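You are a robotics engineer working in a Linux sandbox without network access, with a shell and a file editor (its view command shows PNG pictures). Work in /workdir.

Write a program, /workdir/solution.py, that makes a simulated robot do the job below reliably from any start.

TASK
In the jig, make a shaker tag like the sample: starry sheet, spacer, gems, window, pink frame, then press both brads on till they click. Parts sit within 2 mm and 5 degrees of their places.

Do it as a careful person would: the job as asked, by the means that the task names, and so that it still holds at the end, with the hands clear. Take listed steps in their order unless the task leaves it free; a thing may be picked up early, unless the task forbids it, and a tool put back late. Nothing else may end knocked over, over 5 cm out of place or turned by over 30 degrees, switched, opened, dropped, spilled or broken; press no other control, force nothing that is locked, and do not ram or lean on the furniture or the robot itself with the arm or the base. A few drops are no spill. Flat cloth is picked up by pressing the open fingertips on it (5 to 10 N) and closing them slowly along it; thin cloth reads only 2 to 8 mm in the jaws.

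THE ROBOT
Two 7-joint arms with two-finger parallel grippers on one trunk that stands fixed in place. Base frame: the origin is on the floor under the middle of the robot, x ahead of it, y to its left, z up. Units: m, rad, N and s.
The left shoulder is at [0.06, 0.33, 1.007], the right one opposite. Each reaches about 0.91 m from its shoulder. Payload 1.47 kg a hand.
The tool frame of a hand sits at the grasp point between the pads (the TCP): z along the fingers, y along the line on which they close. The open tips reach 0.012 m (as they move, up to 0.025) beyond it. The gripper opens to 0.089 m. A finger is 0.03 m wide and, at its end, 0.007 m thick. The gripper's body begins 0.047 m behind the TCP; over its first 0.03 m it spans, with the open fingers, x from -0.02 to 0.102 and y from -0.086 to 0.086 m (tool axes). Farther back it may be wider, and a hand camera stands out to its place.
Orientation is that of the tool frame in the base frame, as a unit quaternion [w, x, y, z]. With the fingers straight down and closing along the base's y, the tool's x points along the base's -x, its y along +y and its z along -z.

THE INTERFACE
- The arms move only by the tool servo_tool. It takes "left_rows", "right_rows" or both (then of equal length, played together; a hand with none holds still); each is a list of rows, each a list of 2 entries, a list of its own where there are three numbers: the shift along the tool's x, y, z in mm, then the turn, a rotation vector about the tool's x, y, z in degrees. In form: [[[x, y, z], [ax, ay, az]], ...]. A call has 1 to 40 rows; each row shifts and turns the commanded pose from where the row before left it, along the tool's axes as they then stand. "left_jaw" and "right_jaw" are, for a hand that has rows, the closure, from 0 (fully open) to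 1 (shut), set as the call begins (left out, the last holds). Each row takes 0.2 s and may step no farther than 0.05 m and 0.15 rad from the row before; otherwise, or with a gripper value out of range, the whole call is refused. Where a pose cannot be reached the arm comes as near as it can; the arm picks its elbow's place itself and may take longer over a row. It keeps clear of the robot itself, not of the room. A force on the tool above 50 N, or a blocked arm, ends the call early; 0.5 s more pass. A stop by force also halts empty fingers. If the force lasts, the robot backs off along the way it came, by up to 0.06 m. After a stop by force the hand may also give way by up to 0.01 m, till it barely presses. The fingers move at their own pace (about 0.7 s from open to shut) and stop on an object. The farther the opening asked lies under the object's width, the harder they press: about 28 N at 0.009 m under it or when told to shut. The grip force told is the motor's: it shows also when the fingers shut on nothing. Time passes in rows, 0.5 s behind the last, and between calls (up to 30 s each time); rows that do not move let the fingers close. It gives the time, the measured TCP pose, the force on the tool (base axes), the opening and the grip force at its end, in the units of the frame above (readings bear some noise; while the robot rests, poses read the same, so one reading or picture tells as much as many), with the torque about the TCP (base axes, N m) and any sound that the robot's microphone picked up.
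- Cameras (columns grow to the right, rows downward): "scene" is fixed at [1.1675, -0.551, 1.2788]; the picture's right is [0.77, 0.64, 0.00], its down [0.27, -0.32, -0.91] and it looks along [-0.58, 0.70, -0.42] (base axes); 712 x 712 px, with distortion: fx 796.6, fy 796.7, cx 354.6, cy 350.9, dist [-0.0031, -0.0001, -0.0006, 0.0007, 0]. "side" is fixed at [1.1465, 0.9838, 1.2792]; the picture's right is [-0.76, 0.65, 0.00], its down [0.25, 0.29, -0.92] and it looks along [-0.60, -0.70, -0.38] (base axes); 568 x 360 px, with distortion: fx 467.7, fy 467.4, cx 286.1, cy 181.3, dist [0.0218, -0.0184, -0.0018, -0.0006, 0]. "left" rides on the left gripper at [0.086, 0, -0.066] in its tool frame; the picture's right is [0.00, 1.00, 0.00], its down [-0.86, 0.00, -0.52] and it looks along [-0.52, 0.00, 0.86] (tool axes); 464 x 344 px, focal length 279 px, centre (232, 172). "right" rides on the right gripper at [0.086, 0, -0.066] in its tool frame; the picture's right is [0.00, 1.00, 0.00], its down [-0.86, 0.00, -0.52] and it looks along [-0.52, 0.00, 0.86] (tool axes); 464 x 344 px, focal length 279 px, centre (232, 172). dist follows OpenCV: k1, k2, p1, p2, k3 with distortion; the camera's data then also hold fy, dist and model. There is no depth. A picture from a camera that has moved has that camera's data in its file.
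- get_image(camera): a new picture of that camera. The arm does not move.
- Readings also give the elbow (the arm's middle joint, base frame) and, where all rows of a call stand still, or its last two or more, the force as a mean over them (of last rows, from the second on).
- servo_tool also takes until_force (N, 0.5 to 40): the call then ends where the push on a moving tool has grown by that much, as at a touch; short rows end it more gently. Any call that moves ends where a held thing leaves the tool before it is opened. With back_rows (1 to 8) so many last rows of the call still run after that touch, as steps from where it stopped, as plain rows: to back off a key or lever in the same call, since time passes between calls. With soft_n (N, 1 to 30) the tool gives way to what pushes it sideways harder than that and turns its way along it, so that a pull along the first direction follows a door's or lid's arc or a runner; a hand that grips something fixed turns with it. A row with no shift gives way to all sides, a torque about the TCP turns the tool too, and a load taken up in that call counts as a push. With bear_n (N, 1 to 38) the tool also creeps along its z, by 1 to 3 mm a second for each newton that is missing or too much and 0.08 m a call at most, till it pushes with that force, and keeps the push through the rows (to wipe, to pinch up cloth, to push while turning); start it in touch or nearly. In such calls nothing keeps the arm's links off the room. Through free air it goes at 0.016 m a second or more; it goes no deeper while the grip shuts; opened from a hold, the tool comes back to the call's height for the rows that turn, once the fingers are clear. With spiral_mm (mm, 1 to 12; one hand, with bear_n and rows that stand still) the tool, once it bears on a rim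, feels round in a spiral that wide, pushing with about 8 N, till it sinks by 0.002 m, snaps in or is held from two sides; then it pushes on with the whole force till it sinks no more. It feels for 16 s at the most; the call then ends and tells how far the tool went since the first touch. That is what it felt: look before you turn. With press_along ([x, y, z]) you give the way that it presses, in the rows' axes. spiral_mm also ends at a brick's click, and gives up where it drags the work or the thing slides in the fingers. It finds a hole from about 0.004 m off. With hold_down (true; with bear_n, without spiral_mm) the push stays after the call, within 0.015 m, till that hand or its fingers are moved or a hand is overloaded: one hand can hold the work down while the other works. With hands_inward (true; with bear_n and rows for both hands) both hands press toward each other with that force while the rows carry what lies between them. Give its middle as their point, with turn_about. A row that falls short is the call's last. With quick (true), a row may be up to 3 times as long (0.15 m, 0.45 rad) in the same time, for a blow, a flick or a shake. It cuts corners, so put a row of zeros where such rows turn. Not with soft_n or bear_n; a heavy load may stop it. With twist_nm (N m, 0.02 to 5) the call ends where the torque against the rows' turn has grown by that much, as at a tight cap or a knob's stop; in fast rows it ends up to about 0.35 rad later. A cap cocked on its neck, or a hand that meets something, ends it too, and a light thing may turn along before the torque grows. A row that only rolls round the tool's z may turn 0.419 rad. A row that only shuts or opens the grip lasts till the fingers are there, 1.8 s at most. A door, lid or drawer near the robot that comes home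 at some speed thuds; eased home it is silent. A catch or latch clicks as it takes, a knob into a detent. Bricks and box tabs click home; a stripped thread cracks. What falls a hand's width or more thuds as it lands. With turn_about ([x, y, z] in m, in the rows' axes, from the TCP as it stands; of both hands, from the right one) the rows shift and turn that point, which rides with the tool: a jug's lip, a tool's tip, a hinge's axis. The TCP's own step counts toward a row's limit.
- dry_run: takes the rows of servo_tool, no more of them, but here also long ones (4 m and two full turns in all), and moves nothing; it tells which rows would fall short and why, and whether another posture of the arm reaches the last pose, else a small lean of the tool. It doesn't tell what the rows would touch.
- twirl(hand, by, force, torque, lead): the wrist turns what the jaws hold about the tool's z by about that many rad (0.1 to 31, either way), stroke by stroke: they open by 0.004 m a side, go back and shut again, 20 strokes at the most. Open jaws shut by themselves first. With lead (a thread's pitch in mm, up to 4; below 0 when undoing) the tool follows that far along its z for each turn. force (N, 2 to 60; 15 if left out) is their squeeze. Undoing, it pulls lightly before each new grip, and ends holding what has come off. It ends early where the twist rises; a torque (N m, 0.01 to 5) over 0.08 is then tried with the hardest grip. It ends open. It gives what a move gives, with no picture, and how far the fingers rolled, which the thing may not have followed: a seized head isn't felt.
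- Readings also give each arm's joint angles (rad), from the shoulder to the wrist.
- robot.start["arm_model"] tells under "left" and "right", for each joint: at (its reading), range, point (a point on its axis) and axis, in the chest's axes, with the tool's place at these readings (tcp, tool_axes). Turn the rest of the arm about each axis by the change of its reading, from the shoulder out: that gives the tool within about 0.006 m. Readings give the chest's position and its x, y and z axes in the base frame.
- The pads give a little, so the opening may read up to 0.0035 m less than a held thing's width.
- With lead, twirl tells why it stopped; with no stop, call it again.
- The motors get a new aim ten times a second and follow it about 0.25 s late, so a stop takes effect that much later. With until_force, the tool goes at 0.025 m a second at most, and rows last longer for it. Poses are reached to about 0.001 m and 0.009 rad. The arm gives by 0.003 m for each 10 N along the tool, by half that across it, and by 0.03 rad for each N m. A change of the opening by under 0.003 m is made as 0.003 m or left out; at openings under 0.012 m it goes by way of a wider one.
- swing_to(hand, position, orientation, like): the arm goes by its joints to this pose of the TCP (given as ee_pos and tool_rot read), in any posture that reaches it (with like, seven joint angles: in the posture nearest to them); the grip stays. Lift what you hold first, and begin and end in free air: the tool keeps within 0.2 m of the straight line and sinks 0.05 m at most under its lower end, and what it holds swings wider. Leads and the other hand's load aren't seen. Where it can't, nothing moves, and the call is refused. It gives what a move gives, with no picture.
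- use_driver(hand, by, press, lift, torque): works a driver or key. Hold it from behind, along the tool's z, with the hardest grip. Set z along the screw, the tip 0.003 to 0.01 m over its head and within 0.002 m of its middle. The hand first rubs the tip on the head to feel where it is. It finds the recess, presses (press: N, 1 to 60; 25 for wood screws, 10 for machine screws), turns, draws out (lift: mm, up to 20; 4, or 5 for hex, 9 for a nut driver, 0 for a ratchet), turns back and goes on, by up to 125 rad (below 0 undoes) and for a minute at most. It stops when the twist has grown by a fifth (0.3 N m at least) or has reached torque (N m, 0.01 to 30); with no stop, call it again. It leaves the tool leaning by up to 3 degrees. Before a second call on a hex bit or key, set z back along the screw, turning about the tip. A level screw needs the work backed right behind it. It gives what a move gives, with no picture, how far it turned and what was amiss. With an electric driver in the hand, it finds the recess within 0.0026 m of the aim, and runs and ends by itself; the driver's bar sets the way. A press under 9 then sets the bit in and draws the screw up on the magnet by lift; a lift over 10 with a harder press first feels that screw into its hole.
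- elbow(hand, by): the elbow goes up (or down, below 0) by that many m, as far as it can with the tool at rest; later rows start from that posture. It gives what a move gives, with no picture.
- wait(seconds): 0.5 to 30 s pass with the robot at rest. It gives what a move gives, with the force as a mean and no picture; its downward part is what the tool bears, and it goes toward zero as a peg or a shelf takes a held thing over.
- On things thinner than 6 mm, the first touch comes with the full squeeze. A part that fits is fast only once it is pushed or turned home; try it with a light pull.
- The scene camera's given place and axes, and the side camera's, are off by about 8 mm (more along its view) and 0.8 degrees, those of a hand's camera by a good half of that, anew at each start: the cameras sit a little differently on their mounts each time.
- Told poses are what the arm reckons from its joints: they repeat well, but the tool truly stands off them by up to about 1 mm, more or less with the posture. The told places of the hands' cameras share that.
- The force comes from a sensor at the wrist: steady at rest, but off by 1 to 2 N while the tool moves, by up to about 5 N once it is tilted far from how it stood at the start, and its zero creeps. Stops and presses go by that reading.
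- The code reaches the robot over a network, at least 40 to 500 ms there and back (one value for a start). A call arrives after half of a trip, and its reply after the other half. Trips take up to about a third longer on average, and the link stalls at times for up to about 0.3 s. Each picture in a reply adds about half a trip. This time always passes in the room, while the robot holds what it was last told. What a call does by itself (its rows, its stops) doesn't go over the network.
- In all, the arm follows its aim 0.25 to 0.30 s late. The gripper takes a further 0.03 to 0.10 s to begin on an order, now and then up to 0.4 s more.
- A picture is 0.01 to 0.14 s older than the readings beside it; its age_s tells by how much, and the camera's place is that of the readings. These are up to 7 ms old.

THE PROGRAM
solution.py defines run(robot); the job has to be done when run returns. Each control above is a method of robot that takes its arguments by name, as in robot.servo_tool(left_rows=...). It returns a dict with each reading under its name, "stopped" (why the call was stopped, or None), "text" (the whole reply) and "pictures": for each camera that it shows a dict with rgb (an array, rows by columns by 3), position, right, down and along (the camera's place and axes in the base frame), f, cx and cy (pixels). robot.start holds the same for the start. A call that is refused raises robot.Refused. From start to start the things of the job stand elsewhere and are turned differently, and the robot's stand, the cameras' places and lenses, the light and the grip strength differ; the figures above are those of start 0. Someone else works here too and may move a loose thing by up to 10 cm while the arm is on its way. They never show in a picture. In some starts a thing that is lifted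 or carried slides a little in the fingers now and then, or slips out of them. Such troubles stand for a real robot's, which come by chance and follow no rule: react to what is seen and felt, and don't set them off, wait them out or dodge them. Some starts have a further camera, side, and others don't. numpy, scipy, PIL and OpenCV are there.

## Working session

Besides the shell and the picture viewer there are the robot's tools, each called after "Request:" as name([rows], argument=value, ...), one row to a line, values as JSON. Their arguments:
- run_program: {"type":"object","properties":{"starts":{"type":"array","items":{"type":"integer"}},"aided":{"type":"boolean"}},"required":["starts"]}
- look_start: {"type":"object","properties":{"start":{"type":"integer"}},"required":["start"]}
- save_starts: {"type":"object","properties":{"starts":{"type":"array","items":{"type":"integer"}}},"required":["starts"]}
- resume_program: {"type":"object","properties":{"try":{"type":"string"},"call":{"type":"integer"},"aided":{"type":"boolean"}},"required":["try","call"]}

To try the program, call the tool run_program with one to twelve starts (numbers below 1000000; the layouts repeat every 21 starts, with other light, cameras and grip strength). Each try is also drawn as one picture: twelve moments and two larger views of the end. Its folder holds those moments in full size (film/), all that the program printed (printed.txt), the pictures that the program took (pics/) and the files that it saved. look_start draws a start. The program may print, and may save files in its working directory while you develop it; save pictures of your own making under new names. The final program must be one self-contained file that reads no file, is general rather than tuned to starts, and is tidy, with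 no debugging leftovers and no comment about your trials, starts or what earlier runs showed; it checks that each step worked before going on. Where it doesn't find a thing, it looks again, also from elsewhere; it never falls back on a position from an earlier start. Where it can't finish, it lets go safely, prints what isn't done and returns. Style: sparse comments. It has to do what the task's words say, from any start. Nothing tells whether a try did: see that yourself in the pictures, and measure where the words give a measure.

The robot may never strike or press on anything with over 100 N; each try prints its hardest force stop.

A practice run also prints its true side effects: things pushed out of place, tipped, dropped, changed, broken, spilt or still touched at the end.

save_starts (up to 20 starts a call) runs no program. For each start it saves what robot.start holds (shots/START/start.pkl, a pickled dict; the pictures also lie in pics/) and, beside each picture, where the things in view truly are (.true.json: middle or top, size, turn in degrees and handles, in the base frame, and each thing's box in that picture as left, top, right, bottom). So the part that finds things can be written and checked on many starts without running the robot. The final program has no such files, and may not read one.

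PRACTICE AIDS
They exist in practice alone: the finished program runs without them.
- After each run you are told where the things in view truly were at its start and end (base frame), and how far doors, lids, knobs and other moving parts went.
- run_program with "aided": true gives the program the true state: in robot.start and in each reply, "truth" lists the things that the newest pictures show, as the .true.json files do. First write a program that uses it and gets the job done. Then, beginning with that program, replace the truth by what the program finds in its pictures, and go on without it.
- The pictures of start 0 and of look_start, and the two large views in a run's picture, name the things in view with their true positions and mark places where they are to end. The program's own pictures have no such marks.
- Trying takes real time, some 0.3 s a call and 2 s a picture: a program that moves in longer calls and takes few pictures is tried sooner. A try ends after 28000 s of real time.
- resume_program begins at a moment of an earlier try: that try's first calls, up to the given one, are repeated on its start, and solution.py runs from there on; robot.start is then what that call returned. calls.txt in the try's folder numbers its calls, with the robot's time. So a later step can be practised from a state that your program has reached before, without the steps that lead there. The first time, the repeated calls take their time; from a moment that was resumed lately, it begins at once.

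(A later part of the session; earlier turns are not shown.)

```bash
cd /workdir; cat dev/p3_hand.py; sed -n 1,330p dev/p4_job.py
```

```text
# ---------------------------------------------------------------- arms

STILL = [[0, 0, 0], [0, 0, 0]]


class Hand:
    def __init__(self, robot, side):
        self.robot, self.side = robot, side
        self.outward = 1 if side == "left" else -1
        joints = 1000 * np.array(robot.start["arm_model"][side]["point"])
        self.shoulder = joints[0] + 1000 * np.array(robot.start["chest position"])
        self.span = np.linalg.norm(joints[3] - joints[0]) + np.linalg.norm(joints[4] - joints[3])
        self.mount, self.white = CAMERA_MOUNT, None
        self.back = None
        self.bias = np.zeros(3)
        self.clicks = 0
        self.read(robot.start)

    def read(self, reply):
        w, x, y, z = reply[self.side + "_tool_rot"]
        self.at = frame(1000 * np.array(reply[self.side + "_ee_pos"]) + self.bias,
                        Rotation.from_quat([x, y, z, w]).as_matrix())
        self.opening = 1000 * reply[self.side + "_opening"]
        self.squeeze = reply[self.side + "_grip_force"]
        return self.listen(reply)

    def listen(self, reply):
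        self.clicks += any(sound in line for line in reply["text"].splitlines() if line.startswith("heard")
                           for sound in ("snap", "click"))
        return reply

    def bearing(self, point):
        return np.degrees(np.arctan2(point[1] - self.shoulder[1], point[0] - self.shoulder[0]))

    def slack(self, pose):
        """How much the arm falls short of being stretched at this pose of the tool."""
        axis = pose[:3, 2]
        to_flange = pose[:3, 3] - 247 * axis - self.shoulder
        along = to_flange @ axis
        across = np.linalg.norm(to_flange - along * axis) - 76
        return self.span - np.hypot(along, across)

    def reaches(self, pose):
        return self.slack(pose) > 14

    def servo(self, rows, opening=None, **options):
        options[self.side + "_rows"] = rows
        if opening is not None:
            options[self.side + "_jaw"] = float(np.clip(1 - opening / FULL_OPEN, 0, 1))
        return self.read(self.robot.servo_tool(**options))

    def move(self, goal, opening=None, step=30.0, **options):
        """Goes straight to the goal; tells whether it got there without a stop."""
        start, way = self.at, goal[:3, 3] - self.at[:3, 3]
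        turn = difference(start, goal)[3:]
        count = int(np.clip(np.ceil(max(np.linalg.norm(way) / step, np.linalg.norm(turn) / 7)), 1, 40))
        rows = [[(nudged(start, np.r_[0, 0, 0, turn * k / count])[:3, :3].T @ way / count).tolist(),
                 (turn / count).tolist()] for k in range(count)]
        reply = self.servo(rows, opening, **options)
        return not reply["stopped"] and "out of reach" not in reply["text"]

    def rise(self, by, **options):
        return self.move(shifted(self.at, by * UP), **options)

    def grip(self, opening):
        self.servo([STILL] * 2, opening)

    def bear(self, force):
        """Pushes straight down, giving way sideways."""
        self.servo([STILL] * 10, bear_n=force, soft_n=2, press_along=(-self.at[2, :3]).tolist())

    def holds(self, part):
        return abs(self.opening - part.width + 0.5) < 1.7 and self.squeeze > 5

    def swing(self, goal):
        x, y, z, w = Rotation.from_matrix(goal[:3, :3]).as_quat()
        elbow_up = [-self.outward * np.radians(self.bearing(goal[:3, 3])), 0.4, 0, 1.5, 0, 0.8, 0]
        try:
            self.read(self.robot.swing_to(hand=self.side, position=((goal[:3, 3] - self.bias) / 1000).tolist(),
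                                          orientation=[w, x, y, z], like=elbow_up))
        except self.robot.Refused:
            return False
        return np.linalg.norm(self.at[:3, 3] - goal[:3, 3]) < 10

    def look(self):
        self.read(self.robot.wait(seconds=0.5))
        view = View(self, self.listen(self.robot.get_image(camera=self.side))["pictures"][self.side])
        self.bias = self.bias + view.tool[:3, 3] - self.at[:3, 3]
        self.at = view.tool
        return view

    def viewpoint(self, point, distance, yaw, lean=31.0):
        """The tool pose that has the point in the middle of the picture."""
        camera = frame(rotation=attitude(yaw, lean)) @ self.mount
        return frame(point - distance * camera[:3, 2] - camera[:3, 3], attitude(yaw, lean))

# ---------------------------------------------------------------- grips

def tip_height(tool, opening):
    return carry(tool, [(x, 0, finger_length(opening)) for x in (-FINGER_HALF_WIDTH, FINGER_HALF_WIDTH)])[:, 2].min()


def fingertips(corner, lean, opening):
    """The tool pose that has the fingers' lowest edge at this point."""
    rotation = attitude(0, lean)
    return frame(corner - rotation @ (-FINGER_HALF_WIDTH, 0, finger_length(opening)), rotation)


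def grasp(part, lean, along=0.0):
    """The tool's pose in the part's frame."""
    rise = np.tan(np.radians(lean))
    behind = min(FINGER_HALF_WIDTH, 2.5 / max(rise, 0.01))
    low = -min(part.thickness + 3.5, 8) if isinstance(part, Layer) else 3.5 - behind * rise
    return fingertips(np.array([along - behind, 0, low]), lean, part.width)


def finger_clearance(tool, opening, obstacles):
    """The room between the open fingers' lower ends and points on the bench."""
    local = (obstacles - tool[:3, 3]) @ tool[:3, :3]
    beyond = [abs(local[:, 0]) - FINGER_HALF_WIDTH, abs(abs(local[:, 1]) - opening / 2 - 4.5) - 4.5,
              local[:, 2] - finger_length(opening)]
    return np.linalg.norm(np.maximum(beyond, 0), axis=0).min()


def distance(a, b):
    return np.linalg.norm(a[:2, 3] - b[:2, 3])


def desc(p): return np.r_[p[:3, 3], Rotation.from_matrix(p[:3, :3]).as_euler('xyz', degrees=True)]  # dbg
Plan = collections.namedtuple("Plan", "hand pose grasp seat")


def alike(a, b):
    """Whether two plans bring the same hand to about the same pose."""
    change = difference(a.pose @ a.grasp, b.pose @ b.grasp)
    return a.hand is b.hand and np.linalg.norm(change[:3]) < 12 and np.linalg.norm(change[3:]) < 7


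# ---------------------------------------------------------------- the job

BENCH = 760.0
TRAY, PEDESTAL, POST, CLEAR = -7.0, 2.0, 25.0, 35.0  # heights over the tag back's face
LOOKOUTS = [(x, y) for x in (680, 560) for y in (270, -140, 70, -300, 430)]
FEELERS = np.vstack([np.zeros((2, 2)), 1.1 * circle(6), 2.2 * circle(12)])


class Job:
    def __init__(self, robot):
        self.hands = [Hand(robot, side) for side in ("left", "right")]
        self.active = None
        self.level = BENCH + 10
        self.top, self.height = BACK, 0.0
        self.surveys = []
        self.places = {}
        self.vacated = []
        self.obstacles = {}
        self.settled = []
        self.picked_at = None
        self.undone = [part.name for part in (STARRY, SPACER, *GEMS, WINDOW, FRAME, BRAD, BRAD)]

    # Getting about

    def park(self, hand):
        hand.swing(frame((520, 520 * hand.outward, self.level + 210), attitude(20 * hand.outward, 15)))

    def above(self, tool, opening, height=CLEAR):
        """The pose, raised if the fingertips would be under that height."""
        return shifted(tool, max(self.level + height - tip_height(tool, opening), 0) * UP)

    def lift(self, hand, height=CLEAR):
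        return hand.move(self.above(hand.at, hand.opening, height), step=10)

    def stand_down(self):
        if self.active:
            self.lift(self.active, CLEAR + 60)
            self.park(self.active)
        self.active = None

    def go(self, hand, goal, opening=None):
        goal = self.above(goal, opening or hand.opening)
        if hand is not self.active:
            self.stand_down()
            self.active = hand
            hand.swing(self.above(goal, hand.opening, CLEAR + 70))
        elif tip_height(hand.at, hand.opening) < self.level + CLEAR - 3:
            self.lift(hand)
        if not hand.move(goal, opening):
            print("RESWING", desc(goal))  # dbg
            self.lift(hand, CLEAR + 70)
            hand.swing(self.above(goal, hand.opening, CLEAR + 70))
            hand.move(goal)

    def nearest_hand(self, point):
        return min(self.hands, key=lambda hand: np.linalg.norm(hand.shoulder - point))

    def look_at(self, point, distance, turn=0, leans=(31, 40, 50, 60, 70), hand=None):
        hand = hand or self.nearest_hand(point)
        goals = [hand.viewpoint(point, distance, hand.bearing(point) / 2 + turn, lean) for lean in leans]
        self.go(hand, next((goal for goal in goals if hand.reaches(goal)), goals[-1]), FULL_OPEN)
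        return hand.look()

    # Finding things

    def spot(self, view, part, near=None):
        """Poses of the loose parts of a kind in a picture."""
        if isinstance(part, Layer):
            height = self.level + (0 if part is BACK else PEDESTAL + part.thickness)
            pose, support = find_layer(view, part, height if near is None else near[2, 3], near)
            print("spot", part.name, round(support, 2), desc(pose) if pose is not None else None)  # dbg
            return [pose] if support > 0.5 and -16 < pose[2, 3] - self.level < 45 else []
        found = find_rounds(view, part, self.level + TRAY if near is None else near[2, 3], near)
        print("spot", part.name, [(desc(p)[:3], round(float(s), 2)) for p, s in found])  # dbg
        return [pose for pose, _ in found
                if all(np.linalg.norm(view.pixels(point) - view.pixels(pose[:3, 3] + 6 * UP)) > 12 * view.scale(point)
                       for point in self.settled)]

    def last_seen(self, part):
        poses = [self.places[part]] if part in self.places else []
        for pose in (pose for view in self.surveys for pose in self.spot(view, part)):
            gone = [] if isinstance(part, Layer) else self.vacated
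            if all(distance(pose, other) > 12 for other in poses + gone):
                poses.append(pose)
        return poses

    def sightings(self, part):
        """Yields where a part may be: from earlier pictures, then from new ones near by and all over the bench."""
        for pose in self.last_seen(part):
            yield pose
            for turn, reach in ((0, 240), (30, 300)):
                yield from self.spot(self.look_at(pose[:3, 3], reach, turn), part)
        for reach in (330, 220):
            for x, y in LOOKOUTS:
                self.surveys.append(self.look_at(np.array([x, y, self.level]), reach))
                yield from self.spot(self.surveys[-1], part)

    def calibrate(self, hand, back):
        """Looks at the tag back from several sides, to place it and the camera exactly."""
        yaw, sightings = (heading(back) + hand.bearing(back[:3, 3])) / 2, []
        for turn, least, aside in ((0, 31, 45), (20, 15, 0), (0, 40, 0), (-20, 15, 0), (0, 31, -45)):
            point = carry(back, (0, aside, 0))
            goals = [hand.viewpoint(point, 175, yaw + turn, lean) for lean in range(least, 70, 4)]
            for goal in [goal for goal in goals if hand.reaches(self.above(goal, FULL_OPEN))][:1]:
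                self.go(hand, goal, FULL_OPEN)
                view = hand.look()
                sightings += [(view, pose) for pose in self.spot(view, BACK) if distance(pose, back) < 40]
        if len(sightings) >= 3:
            pose, support = calibrate(hand, sightings)
            print("cal", hand.side, difference(CAMERA_MOUNT, hand.mount), desc(pose), support)  # dbg
            hand.back, self.level = pose, pose[2, 3]
        return hand.back is not None

    def find_jig(self):
        for x, y in LOOKOUTS[1::-1]:
            self.surveys.append(self.look_at(np.array([x, y, self.level]), 330))
        for back in self.sightings(BACK):
            near = self.nearest_hand(back[:3, 3])
            if self.calibrate(near, back):
                break
        else:
            raise Stuck("the tag back was not found")
        for hand in self.hands:
            if hand is not near:
                self.calibrate(hand, near.back)
        self.obstacles[BACK] = carry(near.back, [(*point, z) for point in polygon_edge(inset(-8))[0] for z in (0, 10)])
        return near.back

    def read_sample(self, back):
        """The gems in the sample's order, from the pointed end on."""
        evidence, model = np.zeros((3, 3)), None
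        for aside, turn in itertools.product((0, -150, 150), (0, 25, -25)):
            point = carry(back, (220, aside, 60)) if model is None else model[:3, 3]
            view = self.look_at(point, 240 - aside / 10, turn, (60 + aside / 15, 70))
            pose = find_sample(view, self.level + 30)
            if pose is not None:
                model = pose
                evidence += gem_evidence(view, pose)
                orders = sorted((evidence[range(3), order].sum(), order) for order in itertools.permutations(range(3)))
                print("sample", desc(pose), evidence.ravel())  # dbg
                if orders[-1][0] - orders[-2][0] > 0.25:
                    self.settled += list(carry(model, [(x, 0, 0) for x in range(-64, 65, 8)]))
                    return [GEMS[index] for index in orders[-1][1]]
        raise Stuck("the sample could not be read")

    def note_obstacles(self, view, pose):
        """Remembers the gems and brads that stand near a part."""
        for kind in GEMS + [BRAD]:
            poses = [p for p, _ in find_rounds(view, kind, self.level + TRAY) if distance(p, pose) > 12]
            self.obstacles[kind] = np.vstack([np.empty((0, 3))] + [carry(p, kind.points[::4]) for p in poses])

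    # Picking up

    def plan(self, part, pose, seat, former=None):
        """Chooses the hand and its attitude: upright if it reaches, with room for the fingers."""
        flat, plans = isinstance(part, Layer), []
        obstacles = np.vstack([points for kind, points in self.obstacles.items() if kind is not part or not flat])
        for hand in (hand for hand in self.hands if hand.back is not None):
            bearing, turn = hand.bearing(pose[:3, 3]), 0
            if flat:
                ways = [(pose, along, 0.4 * abs(along)) for along in (0, -25, 25, -45)]
            else:
                ways = [(frame(pose[:3, 3], turned("z", bearing + off)), 0, 0.1 * abs(off))
                        for off in range(-90, 91, 10)]
                turn = hand.bearing(carry(hand.back, seat)) - heading(hand.back)
            place = frame(seat, turned("z", turn if part is BRAD else np.clip(turn, -20, 20)))
            for source, along, cost in ways:
                for lean in range(10 if flat else 0, 52, 3):
                    grip = grasp(part, lean, along)
                    slack = min(hand.slack(shifted(end @ grip, up * UP))
                                for end in (source, hand.back @ place) for up in (0, 45))
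                    if slack > 8:
                        cramp = max(3 - finger_clearance(source @ grip, part.gape, obstacles), 0)
                        far = np.linalg.norm(pose[:3, 3] - hand.shoulder) / 100
                        plan = Plan(hand, source, grip, place)
                        change = 10 * (former is not None and not alike(plan, former))
                        plans.append((cost + lean + 15 * cramp + 2 * max(20 - slack, 0) + far + change, plan))
                    if slack > 20:
                        break
        return min(plans, key=lambda entry: entry[0], default=(0, None))[1]

    def inspect(self, plan, part):
        """Measures the part from just above, ending with the fingers over it."""
        hand, pose, seen = plan.hand, plan.pose, []
        hover = self.above(pose @ plan.grasp, part.gape, max(CLEAR, pose[2, 3] - self.level + 22))
        if isinstance(part, Layer):
            behind = 2 * max(165 - slope(plan.grasp), 0)
            self.go(hand, shifted(hover, -behind * pose[:3, 0]), part.gape)
            view = hand.look()
            self.note_obstacles(view, pose)
            return next(iter(self.spot(view, part, pose)), None)
        for behind in (55, 0):
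            self.go(hand, shifted(hover, np.r_[(pose - plan.pose)[:2, 3], 0] - behind * plan.pose[:3, 0]), part.gape)
            view = hand.look()
            found = self.spot(view, part, frame(pose[:3, 3]))
            if not found:
                return None
            pose = min(found, key=lambda sighted: distance(sighted, pose))
            if distance(pose, plan.pose) > 12:
                return pose
            seen.append((view, pose))
            if behind:
                self.note_obstacles(view, pose)
        point, miss = triangulate(seen)
        print("triangulated", point, round(miss, 2))  # dbg
        return frame(point) if miss < 2 and -15 < point[2] - self.level < 35 else None

    def locate(self, part, seat):
        """Finds the part and brings a hand over it; gives the plan for taking it."""
        for pose in self.sightings(part):
            plan = self.plan(part, pose, seat)
            for _ in range(4):
                pose = plan and self.inspect(plan, part)
                if pose is None:
                    break
                self.places[part] = pose
                former, plan = plan, self.plan(part, pose, seat, plan)
                if plan and alike(plan, former):
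                    return plan
        raise Stuck(f"the {part.name} was not found within reach")

    def pick(self, part, plan):
        """Grips and lifts the part; gives its pose in the tool's frame, or None."""
        hand, pose, goal = plan.hand, plan.pose, plan.pose @ plan.grasp
        flat = isinstance(part, Layer)
        lowest = tip_height(goal, part.width) - 0.5 if flat else pose[2, 3] - 4.5
        hand.move(shifted(goal, (hand.at[2, 3] - goal[2, 3]) * UP))
        free = hand.move(shifted(goal, 20 * UP), step=4, until_force=4) and hand.move(
            shifted(goal, (lowest - tip_height(goal, hand.opening)) * UP), step=1.2, until_force=3)
        floor = tip_height(hand.at, hand.opening)
        print("floor", not free, round(floor - pose[2, 3], 2), round(floor, 1))  # dbg
        if not free:
            if floor - pose[2, 3] > (-1 if flat else 2.7):
                self.obstacles[len(self.obstacles)] = carry(
                    hand.at, [(0, side * (part.gape / 2 + 4), finger_length(part.gape)) for side in (-1, 1)])
                print("BLOCKED")  # dbg
                return None
            if not flat:
                pose, goal = (shifted(each, (floor - pose[2, 3]) * UP) for each in (pose, goal))
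            goal = shifted(goal, max(floor + 0.2 - tip_height(goal, part.width), 0) * UP)
        hand.move(goal)
        hand.grip(part.pinch)
        self.picked_at = hand.at
        hold = np.linalg.inv(hand.at) @ pose
        hold[1, 3] = 0
        if hand.holds(part):
            hold = hold if flat else self.review(hand, part, hold, lifted=False)[0]
            self.lift(hand, CLEAR + 5)
        return hold if hand.holds(part) else None

    # Putting in place

    def review(self, hand, part, hold, lifted=True):
        """Measures anew how the part sits in the fingers."""
        view = hand.look()
        if not hand.holds(part):
            raise Slipped
        before = view.tool @ hold
        if isinstance(part, Layer):
            pose, support = max((fit(view, part, before, (5, 2, 3, 3, 8, 3), reach) for reach in (2, 6)),
                                key=lambda result: result[1])
        else:
            pose, support = pinpoint(view, part, before, 6 if lifted else 12)
            was, now = (distance(each, view.camera) for each in (before, pose))
            if lifted and was - now > 1.5:  # it looks nearer because it slid down
                pose = shifted(pose, (was / now - 1) * (pose[:3, 3] + part.shoulder - view.camera[:3, 3]))
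        print("hold change", difference(before, pose), round(support, 2))  # dbg
        measured = np.linalg.inv(view.tool) @ pose
        return (measured if support > 0.28 and abs(measured[1, 3]) < 2 else hold), view

    def bring(self, hand, part, hold, pose, **options):
        """Moves the held part to the pose."""
        hand.move(pose @ np.linalg.inv(hold), **options)
        if not hand.holds(part):
            raise Slipped

    def measure_tag(self, hand, view):
        expected = shifted(hand.back, self.height * UP)
        pose, support = fit(view, self.top, expected, (2, 2, 0.15, 0.03, 0.03, 1), 3)
        print("register", difference(expected, pose), round(support, 2))  # dbg
        if support > 0.25:
            hand.back = frame(np.r_[pose[:2, 3], hand.back[2, 3]], turned("z", heading(pose)))

    def compare(self, hand, part, hold):
        """Measures the tag and the held part in one picture."""
        hold, view = self.review(hand, part, hold)
        view.hide(carry(view.tool @ hold, part.points))
```

```bash
cd /workdir; sed -n 331,900p dev/p4_job.py
```

```text
        self.measure_tag(hand, view)
        return hold

    def approach(self, hand, part, hold, seat):
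        """Carries the part over its seat, with a pause beside the jig from where the tag is in sight."""
        tool = self.above(hand.back @ seat @ np.linalg.inv(hold), part.width, CLEAR + 5)
        ahead, side = (hand.back @ seat)[:3, :2].T
        side = side * np.sign(side @ (hand.at - tool)[:3, 3]) * (48 + part.width / 2)
        stops = [shifted(tool, np.r_[(hand.back - tool)[:2, 3], 0] + side - behind * ahead)
                 for behind in range(15, 100, 10)]
        self.bring(hand, part, hold, next(filter(hand.reaches, stops), stops[-1]) @ hold)
        hold = self.compare(hand, part, hold)
        tool = self.above(hand.back @ seat @ np.linalg.inv(hold), part.width, CLEAR + 5)
        self.bring(hand, part, hold, tool @ hold)
        return self.review(hand, part, hold)[0]

    def align(self, hand, part, hold, pose):
        for _ in range(4):
            self.bring(hand, part, hold, pose, step=8)
            hold, _ = self.review(hand, part, hold)
            error = difference(pose, hand.at @ hold)
            print("align", error)  # dbg
            if np.linalg.norm(error[:2]) + abs(error[5]) * isinstance(part, Layer) < 0.7 and abs(error[2]) < 1.2:
                break
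        return hold

    def thread(self, hand, part, hold, seat):
        """Lowers a layer or brad over the posts, feeling around if it lands on their tips."""
        target, foot = hand.back @ seat, part.thickness if isinstance(part, Layer) else 0
        tips = shifted(target, (hand.back[2, 3] + POST + foot - target[2, 3]) * UP)
        clicks = hand.clicks
        for offset in FEELERS:
            aside = np.r_[offset, 0]
            hold = self.align(hand, part, hold, shifted(tips, aside + 3.5 * UP))
            self.bring(hand, part, hold, shifted(tips, aside - 8 * UP), step=0.6, until_force=2.5)
            depth = tips[2, 3] - (hand.at @ hold)[2, 3]
            print("depth", offset, round(depth, 1))  # dbg
            if depth > 2.0 or hand.clicks > clicks:
                break
            if part is BRAD and depth < -1.3:
                hold = np.linalg.inv(hand.at) @ shifted(hand.at @ hold, depth * UP)
            hand.rise(5, step=3)
        else:
            raise Stuck(f"the {part.name} would not go over the posts")
        for force in (4, 6):
            if isinstance(part, Layer) and tip_height(hand.at, part.width) > target[2, 3] - foot + 2.5:
                hand.rise(target[2, 3] - 1 - (hand.at @ hold)[2, 3], step=1, until_force=force)
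        print("down", difference(target, hand.at @ hold))  # dbg

    def sink(self, hand, part, hold, seat):
        """Lowers a gem into its well until the fingertips touch the spacer."""
        for _ in range(5):
            tool = self.above(hand.back @ seat @ np.linalg.inv(hold), part.width, self.height + 2.5)
            self.bring(hand, part, hold, tool @ hold, step=5)
            hand.rise(-5, step=0.7, until_force=2.5)
            hold = self.compare(hand, part, hold)
            print("down", difference(hand.back @ seat, hand.at @ hold))  # dbg
            if distance(hand.back @ seat, hand.at @ hold) < 0.6:
                break
            hand.rise(2.5)

    def deliver(self, part, plan, hold):
        hand = plan.hand
        hold, _ = self.review(hand, part, hold)
        hold = self.approach(hand, part, hold, plan.seat)
        (self.sink if part in GEMS else self.thread)(hand, part, hold, plan.seat)
        for play in (1.2, 7):
            hand.grip(part.width + play)
        self.lift(hand, CLEAR + 10)

    def offset(self, hand, part, seat):
        """How far the part lies off its seat, or None if it is not seen there."""
        for turn in (0 if part in GEMS else None, 20, -20):
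            view = hand.look() if turn is None else self.look_at(carry(hand.back, seat), 150, turn, hand=hand)
            if part in GEMS:
                self.measure_tag(hand, view)
            target = hand.back @ frame(seat)
            if isinstance(part, Layer):
                pose, support = fit(view, part, target, (5, 5, 5, 3, 3, 3), 3)
                seen = support > 0.45
            else:
                pose, support = pinpoint(view, part, shifted(target, (part is BRAD) * UP), 5)
                seen = support > 0.22 and looks_like(view, part, pose)
            error = difference(target, pose)
            print("RESULT", part.name, error, round(support, 2), seen)  # dbg
            if seen and np.linalg.norm(error[:2]) < (4.5 if part in GEMS else 2.5) \
                    and abs(error[2]) < 2.5 and slope(pose) < 2.5:
                return error[:3] * (1, 1, 0)
        return None

    def centre(self, hand, gem, seat, offset):
        """Drags a gem to the middle of its well with an edge of the shut fingertips."""
        for _ in range(6):
            if offset is None or np.linalg.norm(offset) < 1.2:
                break
            tool = hand.back @ fingertips(seat + offset + gem.thickness * UP, 35, 0)
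            self.go(hand, shifted(tool, 20 * UP), 0)
            hand.move(shifted(tool, 4 * UP), step=5)
            if not hand.move(shifted(tool, -3 * UP), step=0.7, until_force=2.5):
                print("NUDGE", offset, hand.at[:3, 3] - tool[:3, 3])  # dbg
                pressed = shifted(hand.at, -1.5 * UP)
                hand.move(pressed, step=0.4)
                hand.move(shifted(pressed, hand.back[:3, :3] @ ((0.9, 0, 0) - offset)), step=0.4)
            hand.rise(6, step=2)
            offset = self.offset(hand, gem, seat)
        return offset is not None and np.linalg.norm(offset) < 2

    def install(self, part, seat):
        for _ in range(6):
            plan = self.locate(part, seat)
            hand, clicks = plan.hand, plan.hand.clicks
            print("PUT", part.name, hand.side, desc(plan.pose), "lean", round(180 - slope(plan.grasp)))  # dbg
            try:
                hold = self.pick(part, plan)
            except Slipped:
                hold = None
            if hold is None:
                print("PICK FAILED")  # dbg
                hand.grip(part.gape)
                continue
            self.vacated.append(plan.pose)
            try:
                self.deliver(part, plan, hold)
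            except Slipped:
                print("SLIPPED")  # dbg
                self.places[part] = frame(np.r_[hand.at[:2, 3], plan.pose[2, 3]], turned("z", heading(hand.at)))
                hand.grip(part.gape)
                self.lift(hand, CLEAR + 10)
                if distance(hand.at @ hold, hand.back @ plan.seat) > 20:
                    continue
            self.places[part] = hand.back @ plan.seat
            offset = self.offset(hand, part, seat)
            if offset is not None:
                del self.places[part]
                if isinstance(part, Layer):
                    self.top, self.height = part, seat[2]
                else:
                    self.settled.append(carry(hand.back, seat) + 6 * UP)
                if part is BRAD and hand.clicks == clicks:
                    self.press(seat)
                if part not in GEMS or self.centre(hand, part, seat, offset):
                    self.undone.remove(part.name)
                return
        raise Stuck(f"the {part.name} could not be put in its place")

    def press(self, seat):
        """Pushes on a brad's head with the shut fingertips until it clicks."""
        options = []
        for hand in (hand for hand in self.hands if hand.back is not None):
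            head = carry(hand.back, np.add(seat, (0, 0, BRAD.thickness + 1.5)))
            for lean in (0, *range(14, 56, 2)):
                # Under load a leaning hand rolls upright, so it needs reach to spare.
                tool, rolled = (frame(head, turned("z", hand.bearing(head)))
                                @ fingertips(np.array([-0.5 if lean else -FINGER_HALF_WIDTH, 0, 0]), each, 0)
                                for each in (lean, max(lean - 7, 0)))
                if all(hand.reaches(shifted(rolled, up * UP)) for up in (-45, 25)):
                    options.append((lean + np.linalg.norm(head - hand.shoulder) / 100, hand, tool))
        _, hand, tool = min(options, key=lambda option: option[0])
        print("PRESS", hand.side, round(180 - slope(tool)))  # dbg
        for _ in range(3):
            clicks = hand.clicks
            self.go(hand, shifted(tool, 20 * UP), 0)
            hand.move(shifted(tool, 5 * UP), step=5)
            hand.look()
            hand.move(shifted(tool, -5 * UP), step=1, until_force=3)
            print("touch", hand.at[2, 3] - tool[2, 3])  # dbg
            for force in (15, 25, 32, 38):
                if hand.clicks == clicks:
                    hand.bear(force)
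                    print("bear", force, hand.at[:3, 3] - tool[:3, 3])  # dbg
            hand.bear(2)
            hand.rise(25, step=8)
            if hand.clicks > clicks:
                return
        raise Stuck("a brad did not click")

    def do(self):
        for hand in self.hands:
            self.park(hand)
        gems = self.read_sample(self.find_jig())
        for part in (STARRY, SPACER, WINDOW, FRAME):
            for pose in self.last_seen(part)[:1]:
                self.obstacles[part] = carry(pose, part.points)
        for part in (STARRY, SPACER, WINDOW, FRAME):
            self.install(part, (0, 0, self.height + part.thickness))
            if part is SPACER:
                for gem, x in zip(gems, (WELL_X, 0, -WELL_X)):
                    self.install(gem, (x, 0, STARRY.thickness))
        for x in (HOLE_X, -HOLE_X):
            self.install(BRAD, (x, 0, self.height))

    def let_go(self):
        hand = self.active
        if hand and hand.squeeze > 5 and hand.opening > 5:
            self.go(hand, self.picked_at)
            hand.move(self.picked_at, step=1.5, until_force=3)
            hand.grip(hand.opening + 10)
        self.stand_down()


def run(robot):
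    job = Job(robot)
    try:
        job.do()
    except (Stuck, robot.Refused) as trouble:
        print(f"Stopped: {trouble}.")
    job.let_go()
    print(f"Not done: {', '.join(job.undone)}." if job.undone else "Done: the tag is assembled and both brads clicked.")
```

```bash
cd /workdir; cat dev/drop.py dev/hook.py dev/e1.py dev/t2.py dev/lg.sh dev/summ.py dev/offline.py dev/util.py; ls runs | tail -30
```

```text
import random as _rn
_bring = Job.bring
_dropped = collections.Counter()
def _drop_bring(self, hand, part, hold, pose, **options):
    seed = int(1e4 * abs(hand.robot.start['right_ee_pos'][0])) + int(np.sum(hand.robot.start['pictures']['scene']['rgb'][::50, ::50]))
    rn = _rn.Random(seed + len(self.undone))
    key = len(self.undone)
    leg, f = rn.choice([0, 0, 1]), rn.uniform(0.1, 1.0)
    if WHICH(part, _rn.Random(seed), key) and _dropped[key] == leg:
        goal = pose @ np.linalg.inv(hold)
        mid = nudged(hand.at, f * difference(hand.at, goal)); mid[:3, 3] = hand.at[:3, 3] + f * (goal - hand.at)[:3, 3]
        hand.move(mid); hand.grip(part.width + 3); hand.grip(part.pinch)
        print('DROPPED', part.name, leg, round(f, 2), desc(hand.at @ hold))
        _dropped[key] += 1
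        raise Slipped
    _dropped[key] += 1
    _bring(self, hand, part, hold, pose, **options)
Job.bring = _drop_bring


import pickle as _pk, time as _tm
class _Spy:
    def __init__(s, robot):
        s._r, s.start, s.Refused = robot, robot.start, robot.Refused
        s.f = open('log.txt', 'w'); s.n = 0; s.pics = []
    def __getattr__(s, name):
        def call(**kw):
            s.n += 1
            try:
                r = getattr(s._r, name)(**kw)
            except s.Refused as e:
                print(s.n, name, 'REFUSED', e, file=s.f, flush=True); raise
            if name == 'get_image':
                p = dict(r['pictures'][kw['camera']]); p.update(side=kw['camera'], truth=r.get('truth'), opening=s.last[kw['camera'] + '_opening'] if kw['camera'] in ('left', 'right') else 0)
                _pk.dump(p, open(f'v{s.n:03d}.pkl', 'wb'))
                print(s.n, 'IMG', kw['camera'], *[l for l in r['text'].split('\n') if l.startswith('heard')], file=s.f, flush=True)
                return r
            s.last = r
            if name in ('dry_run',): return r
            side = kw.get('hand') or ('left' if 'left_rows' in kw else 'right' if 'right_rows' in kw else None)
            extra = [l[:170].replace('the force on the tool changed by as much as was asked; the commanded pose now lies on the row', 'FORCE|').split('|')[0] for l in r['text'].split('\n') if not l.startswith(('left_', 'right_', 'chest', 'time_s', 'head')) and 'joints allow' not in l]
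            if side or extra:
                side = side or 'left'
                o = {k: v for k, v in kw.items() if not k.endswith('_rows') and k not in ('hand', 'position', 'orientation', 'like')}
                o = {k.replace(side + '_', ''): (round(v, 2) if isinstance(v, float) else v) for k, v in o.items()}
                print(s.n, name[:5], side[0], 't%.0f' % r['time_s'], ' '.join('%.1f' % (1000 * v) for v in r[side + '_ee_pos']), 'F', r[side + '_contact_force'], 'o%.1f' % (1000 * r[side + '_opening']), 'g%.0f' % r[side + '_grip_force'], 'q', ' '.join('%.1f' % v for v in r[side + '_joint angles']), o or '', *extra, file=s.f, flush=True)
            return r
        return call
_run = run
def run(robot):
    global print
    spy = _Spy(robot)
    import builtins
    def print(*a, **k):
        if 'file' in k: return builtins.print(*a, **k)
        builtins.print('   >>', *a, file=spy.f, flush=True)
        if a and str(a[0]).startswith(('Done', 'Not done', 'Stopped')): builtins.print(*a)
    np.set_printoptions(precision=2, suppress=True, linewidth=200)
    _run(spy)
from reg import *
import random
def clutter(view, part, pose, thr=0.035):
    slopes = np.hypot(*(cv2.Sobel(cv2.GaussianBlur(view.logs,(0,0),0.8), -1, *axis, scale=1 / 8) for axis in ((1, 0), (0, 1)))).max(axis=2)
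    return slopes
items=[]
for d in sorted(glob.glob('/workdir/runs/02[012]*')):
    L=open(d+'/log.txt').read().split('\n'); imgs=[]
    for l in L:
        if ' IMG ' in l: imgs.append(int(l.split()[0]))
        if '>> PUT' in l:
            part=next(q for q in GEMS+[BRAD,STARRY,SPACER,WINDOW,FRAME] if 'PUT '+q.name in l); c=nums(l)
            items.append((d,imgs[-2] if isinstance(part,Round) else imgs[-1],part,frame(c[:3],turned('xyz',c[3:6]))))
random.seed(1)
R=[i for i in items if isinstance(i[2],Round)]
pick=random.sample([i for i in R if '022' not in i[0]],18)+random.sample([i for i in R if '022' in i[0]],10)
ims=[];lab=[]
for d,n,part,pose in pick:
    hs={'left':H(),'right':H()}
    for l in open(d+'/log.txt'):
        if '>> cal ' in l: hs[l.split()[2]].mount = nudged(CAMERA_MOUNT, np.array(nums(l)[:6]))
    p=load(d+'/v%03d.pkl'%n); v=View(hs[p['side']],p)
    g=np.dstack(np.meshgrid(np.arange(-36,36,.33),np.arange(-36,36,.33)))[...,::-1]*-1
    px=v.pixels(np.c_[g.reshape(-1,2),np.full(g.size//2,6)]+pose[:3,3]).reshape(g.shape)
    im=sample(v.rgb,px); s=sample(clutter(v,part,pose),px)
    im=255*(im/im.max())**.7
    im[s>0.025]=(255,255,0); im[s>0.04]=(255,0,255)
    ims.append(im); lab.append(d[-2:]+':%d'%n)
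sheet(ims,7,labels=lab)
from offline import *
run='015_start8'
ns=[int(a) for a in sys.argv[2:]]
ims=[load(f'/workdir/runs/{sys.argv[1]}/v{n:03d}.pkl')['rgb'] for n in ns]
sheet(ims,3,labels=ns)
#!/bin/bash
# lg.sh run from to : condensed log between call numbers
awk -v a=${2:-0} -v b=${3:-99999} '{ if ($1 ~ /^[0-9]+$/) n=$1; if (n>=a && n<=b) print }' /workdir/runs/$1/log.txt | sed -E 's/np\.float64//g; s/array//g; s/ q [-0-9. ]+/ /; s/head pan[^]]*]//; s/ +/ /g; s/stopped in row/row/; s/\((left|right) hand\)//' | cut -c1-${W:-170}
import sys, re, glob
import numpy as np
def nums(s): return [float(x) for x in re.findall(r'-?\d+\.?\d*(?:e-?\d+)?', s.replace('float64', ''))]
f1 = lambda v: ' '.join('%.1f' % x for x in v)
for d in sorted(glob.glob(f'/workdir/runs/{sys.argv[1]}*')):
    if len(sys.argv) > 2 and d.split('start')[-1] not in sys.argv[2:]: continue
    print('==', d.split('/')[-1]); line = ''; n = 0; first = True
    for l in open(d + '/log.txt'):
        if l[0].isdigit():
            n = int(l.split()[0])
            if 'heard' in l: line += ' [%s@%d]' % (re.search(r'heard: (\w+)', l).group(1), n)
            for k in ('out of reach', 'blocked', 'REFUSED', 'left the', 'slipped'):
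                if k in l: line += f' [{k}@{n}]'
            continue
        l = l.strip()[3:]
        w = l.split()
        if not w: continue
        if w[0] in ('PUT', 'PRESS'):
            print(line); first = True
            line = f'{n} ' + (l[4:10] + ' ' + l.split('[')[0].split()[-1][0] + ' L' + w[-1] if w[0] == 'PUT' else l)
        elif w[0] == 'cal': line += ' cal' + w[1][0] + ' ' + f1(nums(l)[6:9] + nums(l)[11:12]) + ' e%.2f' % nums(l)[-1]
        elif w[0] == 'sample': line += ' S'
        elif w[0] == 'floor': line += ' fl' + w[1][0] + w[2]
        elif w[0] == 'hold':
            v = nums(l)
            if max(map(abs, v[:3])) > 0.8 or max(map(abs, v[3:6])) > 1.5 or v[6] < 0.3: line += f' h{n}(' + f1(v[:3] + (v[3:6] if max(map(abs, v[3:6])) > 0.9 else [])) + ' s%.2f)' % v[6]
            first = False
        elif w[0] == 'register': v = nums(l); line += ' g(' + f1(v[:3] + v[5:6]) + ' s%.2f)' % v[6]
        elif w[0] == 'depth': line += ' d' + w[-1]
        elif w[0] == 'down': line += ' dn(' + f1(nums(l)[:3]) + ')'
        elif w[0] == 'RESULT': v = nums(l); line += ' R(' + f1(v[:3]) + ' s%.2f)' % v[6]
        elif w[0] == 'touch': line += ' t%.1f' % float(w[1])
        elif w[0] == 'bear': line += f' b{w[1]}:%.1f' % nums(l)[3]
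        elif w[0].isupper() or w[0] in ('Done:', 'Not', 'Stopped:'): line += f' !{n} ' + l[:50]
    print(line)
import sys; sys.path.insert(0, '/workdir/dev')
from util import *
exec(''.join(open(f'/workdir/dev/{n}.py').read() for n in ('p1_head', 'p2_vision')))
np.set_printoptions(precision=2, suppress=True, linewidth=220)
class H:
    def __init__(s): s.mount, s.white = CAMERA_MOUNT, None
def desc(p): return np.r_[p[:3, 3], Rotation.from_matrix(p[:3, :3]).as_euler('xyz', degrees=True)]
def overlay(view, items, k=2):
    im = cv2.resize(view.rgb, None, fx=k, fy=k, interpolation=cv2.INTER_CUBIC).clip(0, 255).astype(np.uint8)
    for part, pose in items:
        P, _ = part.edges(view, pose)
        for u in view.pixels(carry(pose, P)): cv2.circle(im, tuple(np.round((u + 0.5) * k - 0.5).astype(int).tolist()), 1, (0, 255, 0), -1)
    return im
import cv2, numpy as np, pickle, glob, os
def load(f): return pickle.load(open(f, 'rb'))
def sheet(ims, cols, out='/workdir/view/a.png', labels=None, scale=1):
    ims = [np.ascontiguousarray(i[:, :, ::-1] if i.ndim == 3 else cv2.cvtColor(i, cv2.COLOR_GRAY2BGR)).astype(np.uint8) for i in ims]
    if scale != 1: ims = [cv2.resize(i, None, fx=scale, fy=scale, interpolation=cv2.INTER_AREA if scale < 1 else cv2.INTER_CUBIC) for i in ims]
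    h, w = max(i.shape[0] for i in ims), max(i.shape[1] for i in ims)
    ims = [cv2.copyMakeBorder(i, 0, h - i.shape[0], 0, w - i.shape[1], 0) for i in ims]
    for k, i in enumerate(ims):
        if labels: cv2.putText(i, str(labels[k]), (4, 16), 0, 0.55, (0, 255, 255), 2)
    while len(ims) % cols: ims.append(np.zeros_like(ims[0]))
    cv2.imwrite(out, np.vstack([np.hstack(ims[r:r + cols]) for r in range(0, len(ims), cols)]))
def views(run): return sorted(glob.glob(f'/workdir/runs/{run}/v*.pkl'))
018_start12
018_start13
018_start2
018_start3
018_start5
018_start6
018_start7
018_start9
019_start1
020_start15
020_start16
020_start17
020_start19
020_start5
021_start21
021_start22
021_start23
021_start24
021_start25
021_start26
021_start27
021_start28
021_start29
021_start30
021_start31
021_start32
022_start34
022_start35
022_start36
022_start37
```

```bash
cd /workdir; grep -h ">> floor True" runs/02[01]*/log.txt | awk '{print $4}' | sort -n | awk '{a[NR]=$1} END {print NR, a[1], a[2], a[3], a[int(NR*.25)], a[int(NR/2)], a[int(NR*.75)], a[NR-2], a[NR-1], a[NR]}'; cat dev/reg.py | head -20; cat dev/ed.py; python dev/summ.py 022 34 35 | cut -c1-330
```

```text
86 -1.58 -1.48 -1.46 -0.67 -0.15 0.21 1.11 1.16 1.33
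from offline import *
import re, sys
def nums(s): return [float(x) for x in re.findall(r'-?\d+\.?\d*(?:e-?\d+)?', s.replace('float64', ''))]
def run_views(d):
    hs = {'left': H(), 'right': H()}
    for l in open(d + '/log.txt'):
        if '>> cal ' in l: hs[l.split()[2]].mount = nudged(CAMERA_MOUNT, np.array(nums(l)[:6]))
    for f in sorted(glob.glob(d + '/v*.pkl')):
        p = load(f)
        if p['side'] in hs: yield int(f.split('/v')[-1][:-4]), p, View(hs[p['side']], p)
NAMES = {'brad': 'brass brad', 'spacer': 'thick spacer', 'window': 'clear window', 'pink frame': 'front frame'}
def truth(p, part): return [t for t in p['truth'] or [] if t['name'] == NAMES.get(part.name, part.name)]
class Ed:
    def __init__(s,f): s.f=f; s.s=open(f).read()
    def rep(s,a,b):
        assert s.s.count(a)==1,(s.s.count(a),a)
        s.s=s.s.replace(a,b)
    def between(s,a,b,new):
        assert s.s.count(a)==1,(s.s.count(a),a)
        i=s.s.index(a); j=s.s.index(b,i)
        s.s=s.s[:i]+new+s.s[j:]
    def __enter__(s): return s
    def __exit__(s,t,*a):
        if t is None: open(s.f,'w').write(s.s)
== 022_start34
 call 689.2 18.6 770.5 -0.0 e1.00 calr 690.2 17.9 770.3 -0.3 e1.00 S
57 starry r L10 flF-6.6 g(-0.3 0.1 0.0 -0.1 s0.76) d8.4 dn(-0.1 0.3 1.1) R(0.2 -0.1 0.1 s0.70)
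90 spacer l L10 flF-9.69 g(0.8 -0.4 0.0 -0.2 s0.59) d8.2 dn(0.3 0.7 -0.5) R(0.3 0.6 -0.1 s0.94)
127 red ge l L9 flT0.64 !140 DROPPED red gem 0 0.36 [674.18 116.68 810.11   0.1 !140 SLIPPED
151 red ge l L9 flT-0.58 h158(-1.2 0.0 0.0 s0.48) g(0.6 0.7 -0.1 0.3 s0.79) g(-0.4 0.0 -0.4 0.1 s0.41) dn(0.1 0.0 10.7) g(0.2 0.1 -0.0 -0.2 s0.79) R(1.2 0.1 0.0 s0.71)
183 gold g l L6 flT-0.79 g(0.2 0.1 -0.1 0.1 s0.84) !199 DROPPED gold gem 1 0.74 [692.98  34.34 808.34   0. !199 SLIPPED g(-0.4 -0.1 0.2 -0.1 s0.88) R(1.0 -4.1 0.0 s0.42) g(0.2 0.1 -0.1 0.0 s0.94) R(1.7 -4.0 0.0 s0.39) g(-0.3 0.2 0.0 0.0 s0.81) R(1.7 -4.2 0.0 s0.39)
231 gold g l L3 flT-0.87 h238(-1.0 0.1 0.0 s0.44) g(0.3 -0.1 0.0 -0.0 s0.80) g(-0.2 -0.1 -0.4 0.1 s0.55) dn(-0.1 0.6 9.0) g(-0.3 0.2 -0.3 -0.0 s0.52) dn(0.5 -0.1 9.2) g(-0.6 -0.6 0.0 0.1 s0.95) R(2.7 1.1 0.0 s0.79) !265 NUDGE [2.69 1.14 0.  ] [ 0.29 -0.14 -0.59] g(-0.2 -0.1 -0.0 -0.1 s0.94) R(0.9 0.2 0.0 s0.88)
278 green  l L0 flT0.21 g(0.2 0.2 -0.1 0.1 s0.70) !294 DROPPED green gem 1 0.81 [662.68  30.44 807.28  -0 !294 SLIPPED g(-0.1 -0.0 0.0 -0.1 s0.80) R(-3.1 -3.8 0.0 s0.36) g(-0.1 -0.3 0.1 0.0 s0.79) R(-2.0 -4.4 0.0 s0.36) g(0.1 0.2 0.0 -0.1 s0.82) R(-1.9 -4.2 0.0 s0.35)
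314 green  l L0 flT2.59 h321(0.9 -0.1 -0.0 s0.58) g(0.1 -0.0 -0.3 0.0 s0.71) h334(1.2 0.4 0.0 s0.40) g(-0.5 0.5 -0.5 0.1 s0.53) dn(2.2 0.3 8.1) h339(-1.0 -0.2 0.0 s0.50) g(0.0 -0.3 -0.4 0.0 s0.54) dn(-1.1 -0.9 8.3) g(0.2 0.1 -0.5 0.0 s0.55) dn(-0.4 0.1 8.2) g(0.2 -0.1 0.1 -0.1 s0.82) R(-0.1 0.1 0.0 s0.79)
356 window r L10 flF-4.85 g(0.1 0.1 -0.4 0.3 s0.84) d8.6 dn(0.0 -0.7 2.4) R(-0.0 -0.4 -0.4 s0.79)
385 pink f l L10 flF-6.38 g(0.1 -0.9 -0.1 -0.0 s0.48) d6.0 dn(0.4 0.3 3.0) R(0.2 -0.1 -0.3 s0.98)
417 brad r r L18 flT0.33 !430 DROPPED brad 0 0.73 [ 684.75 -116.92  809.87    0. !430 SLIPPED
438 brad r r L18 flT5.94 !441 BLOCKED !441 PICK FAILED
449 brad r r L18 flT2.91 !452 BLOCKED !452 PICK FAILED
460 brad r r L18 flT2.94 !463 BLOCKED !463 PICK FAILED
471 brad r r L18 flT2.94 !474 BLOCKED !474 PICK FAILED
482 brad r r L18 flT4.08 !485 BLOCKED !485 PICK FAILED !486 Stopped: the brad could not be put in its place. !488 Not done: brad, brad.
== 022_start35
 calr 637.5 -27.0 769.4 0.4 e1.00 call 639.1 -30.3 771.5 -0.0 e1.00 S S
60 starry r L10 flF-5.58 g(0.8 0.5 0.4 -0.1 s0.58) d8.4 dn(-0.0 -0.7 4.3) R(-0.2 -0.1 2.2 s0.83)
90 spacer l L10 flF-10.13 g(-0.6 1.3 -0.3 -0.1 s0.60) d9.4 dn(-0.2 -0.5 -0.5) R(0.2 -0.7 -0.1 s0.93)
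121 red ge l L3 flT0.71 h128(0.9 0.1 -0.0 s0.45) !134 DROPPED red gem 0 0.95 [643.71  33.56 808.68  -0.0 !134 SLIPPED
154 red ge l L3 flT-1.35 h161(-1.6 0.1 0.0 s0.52) g(0.3 -0.6 -0.1 0.0 s0.83) g(0.2 -0.4 -0.3 0.1 s0.33) dn(0.1 -0.4 9.4) g(-0.6 -0.3 -0.0 -0.1 s0.77) R(1.1 -3.7 0.0 s0.65) !183 NUDGE [ 1.06 -3.72  0.  ] [ 0.17  0.02 -0.78] g(-0.2 0.9 -0.2 0.2 s0.78) R(0.6 -1.7 0.0 s0.70) !193 NUDGE [ 0.62 -1.67  0.  ] [ 0.22  0.05 -1.08] g(-0.3 
206 gold g l L0 flT0.01 !219 DROPPED gold gem 0 0.47 [679.93 101.64 807.62   0. !219 SLIPPED
233 gold g l L9 flT5.52 !236 BLOCKED !236 PICK FAILED
246 gold g r L18 flT3.24 !249 BLOCKED !249 PICK FAILED
265 gold g l L15 flT1.71 h272(1.3 0.0 0.0 s0.39) g(0.4 0.1 -0.2 0.0 s0.83) h281(1.0 0.4 0.0 s0.29) g(-0.3 -0.2 -0.0 0.1 s0.53) dn(0.3 0.2 11.4) g(0.6 -0.5 -0.1 0.1 s0.93) R(-1.1 0.3 0.0 s0.77)
297 green  l L0 flT-0.41 !310 DROPPED green gem 0 0.72 [651.23  59.17 807.53  -0 !310 SLIPPED
321 green  l L0 flT5.34 !324 BLOCKED !324 PICK FAILED
332 green  l L0 flT6.48 !335 BLOCKED !335 PICK FAILED
343 green  l L0 flT3.72 !346 BLOCKED !346 PICK FAILED
354 green  l L0 flT6.83 !357 BLOCKED !357 PICK FAILED
365 green  l L0 flT7.38 !368 BLOCKED !368 PICK FAILED !369 Stopped: the green gem could not be put in its pla !371 Not done: green gem, window, pink frame, brad, bra
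```

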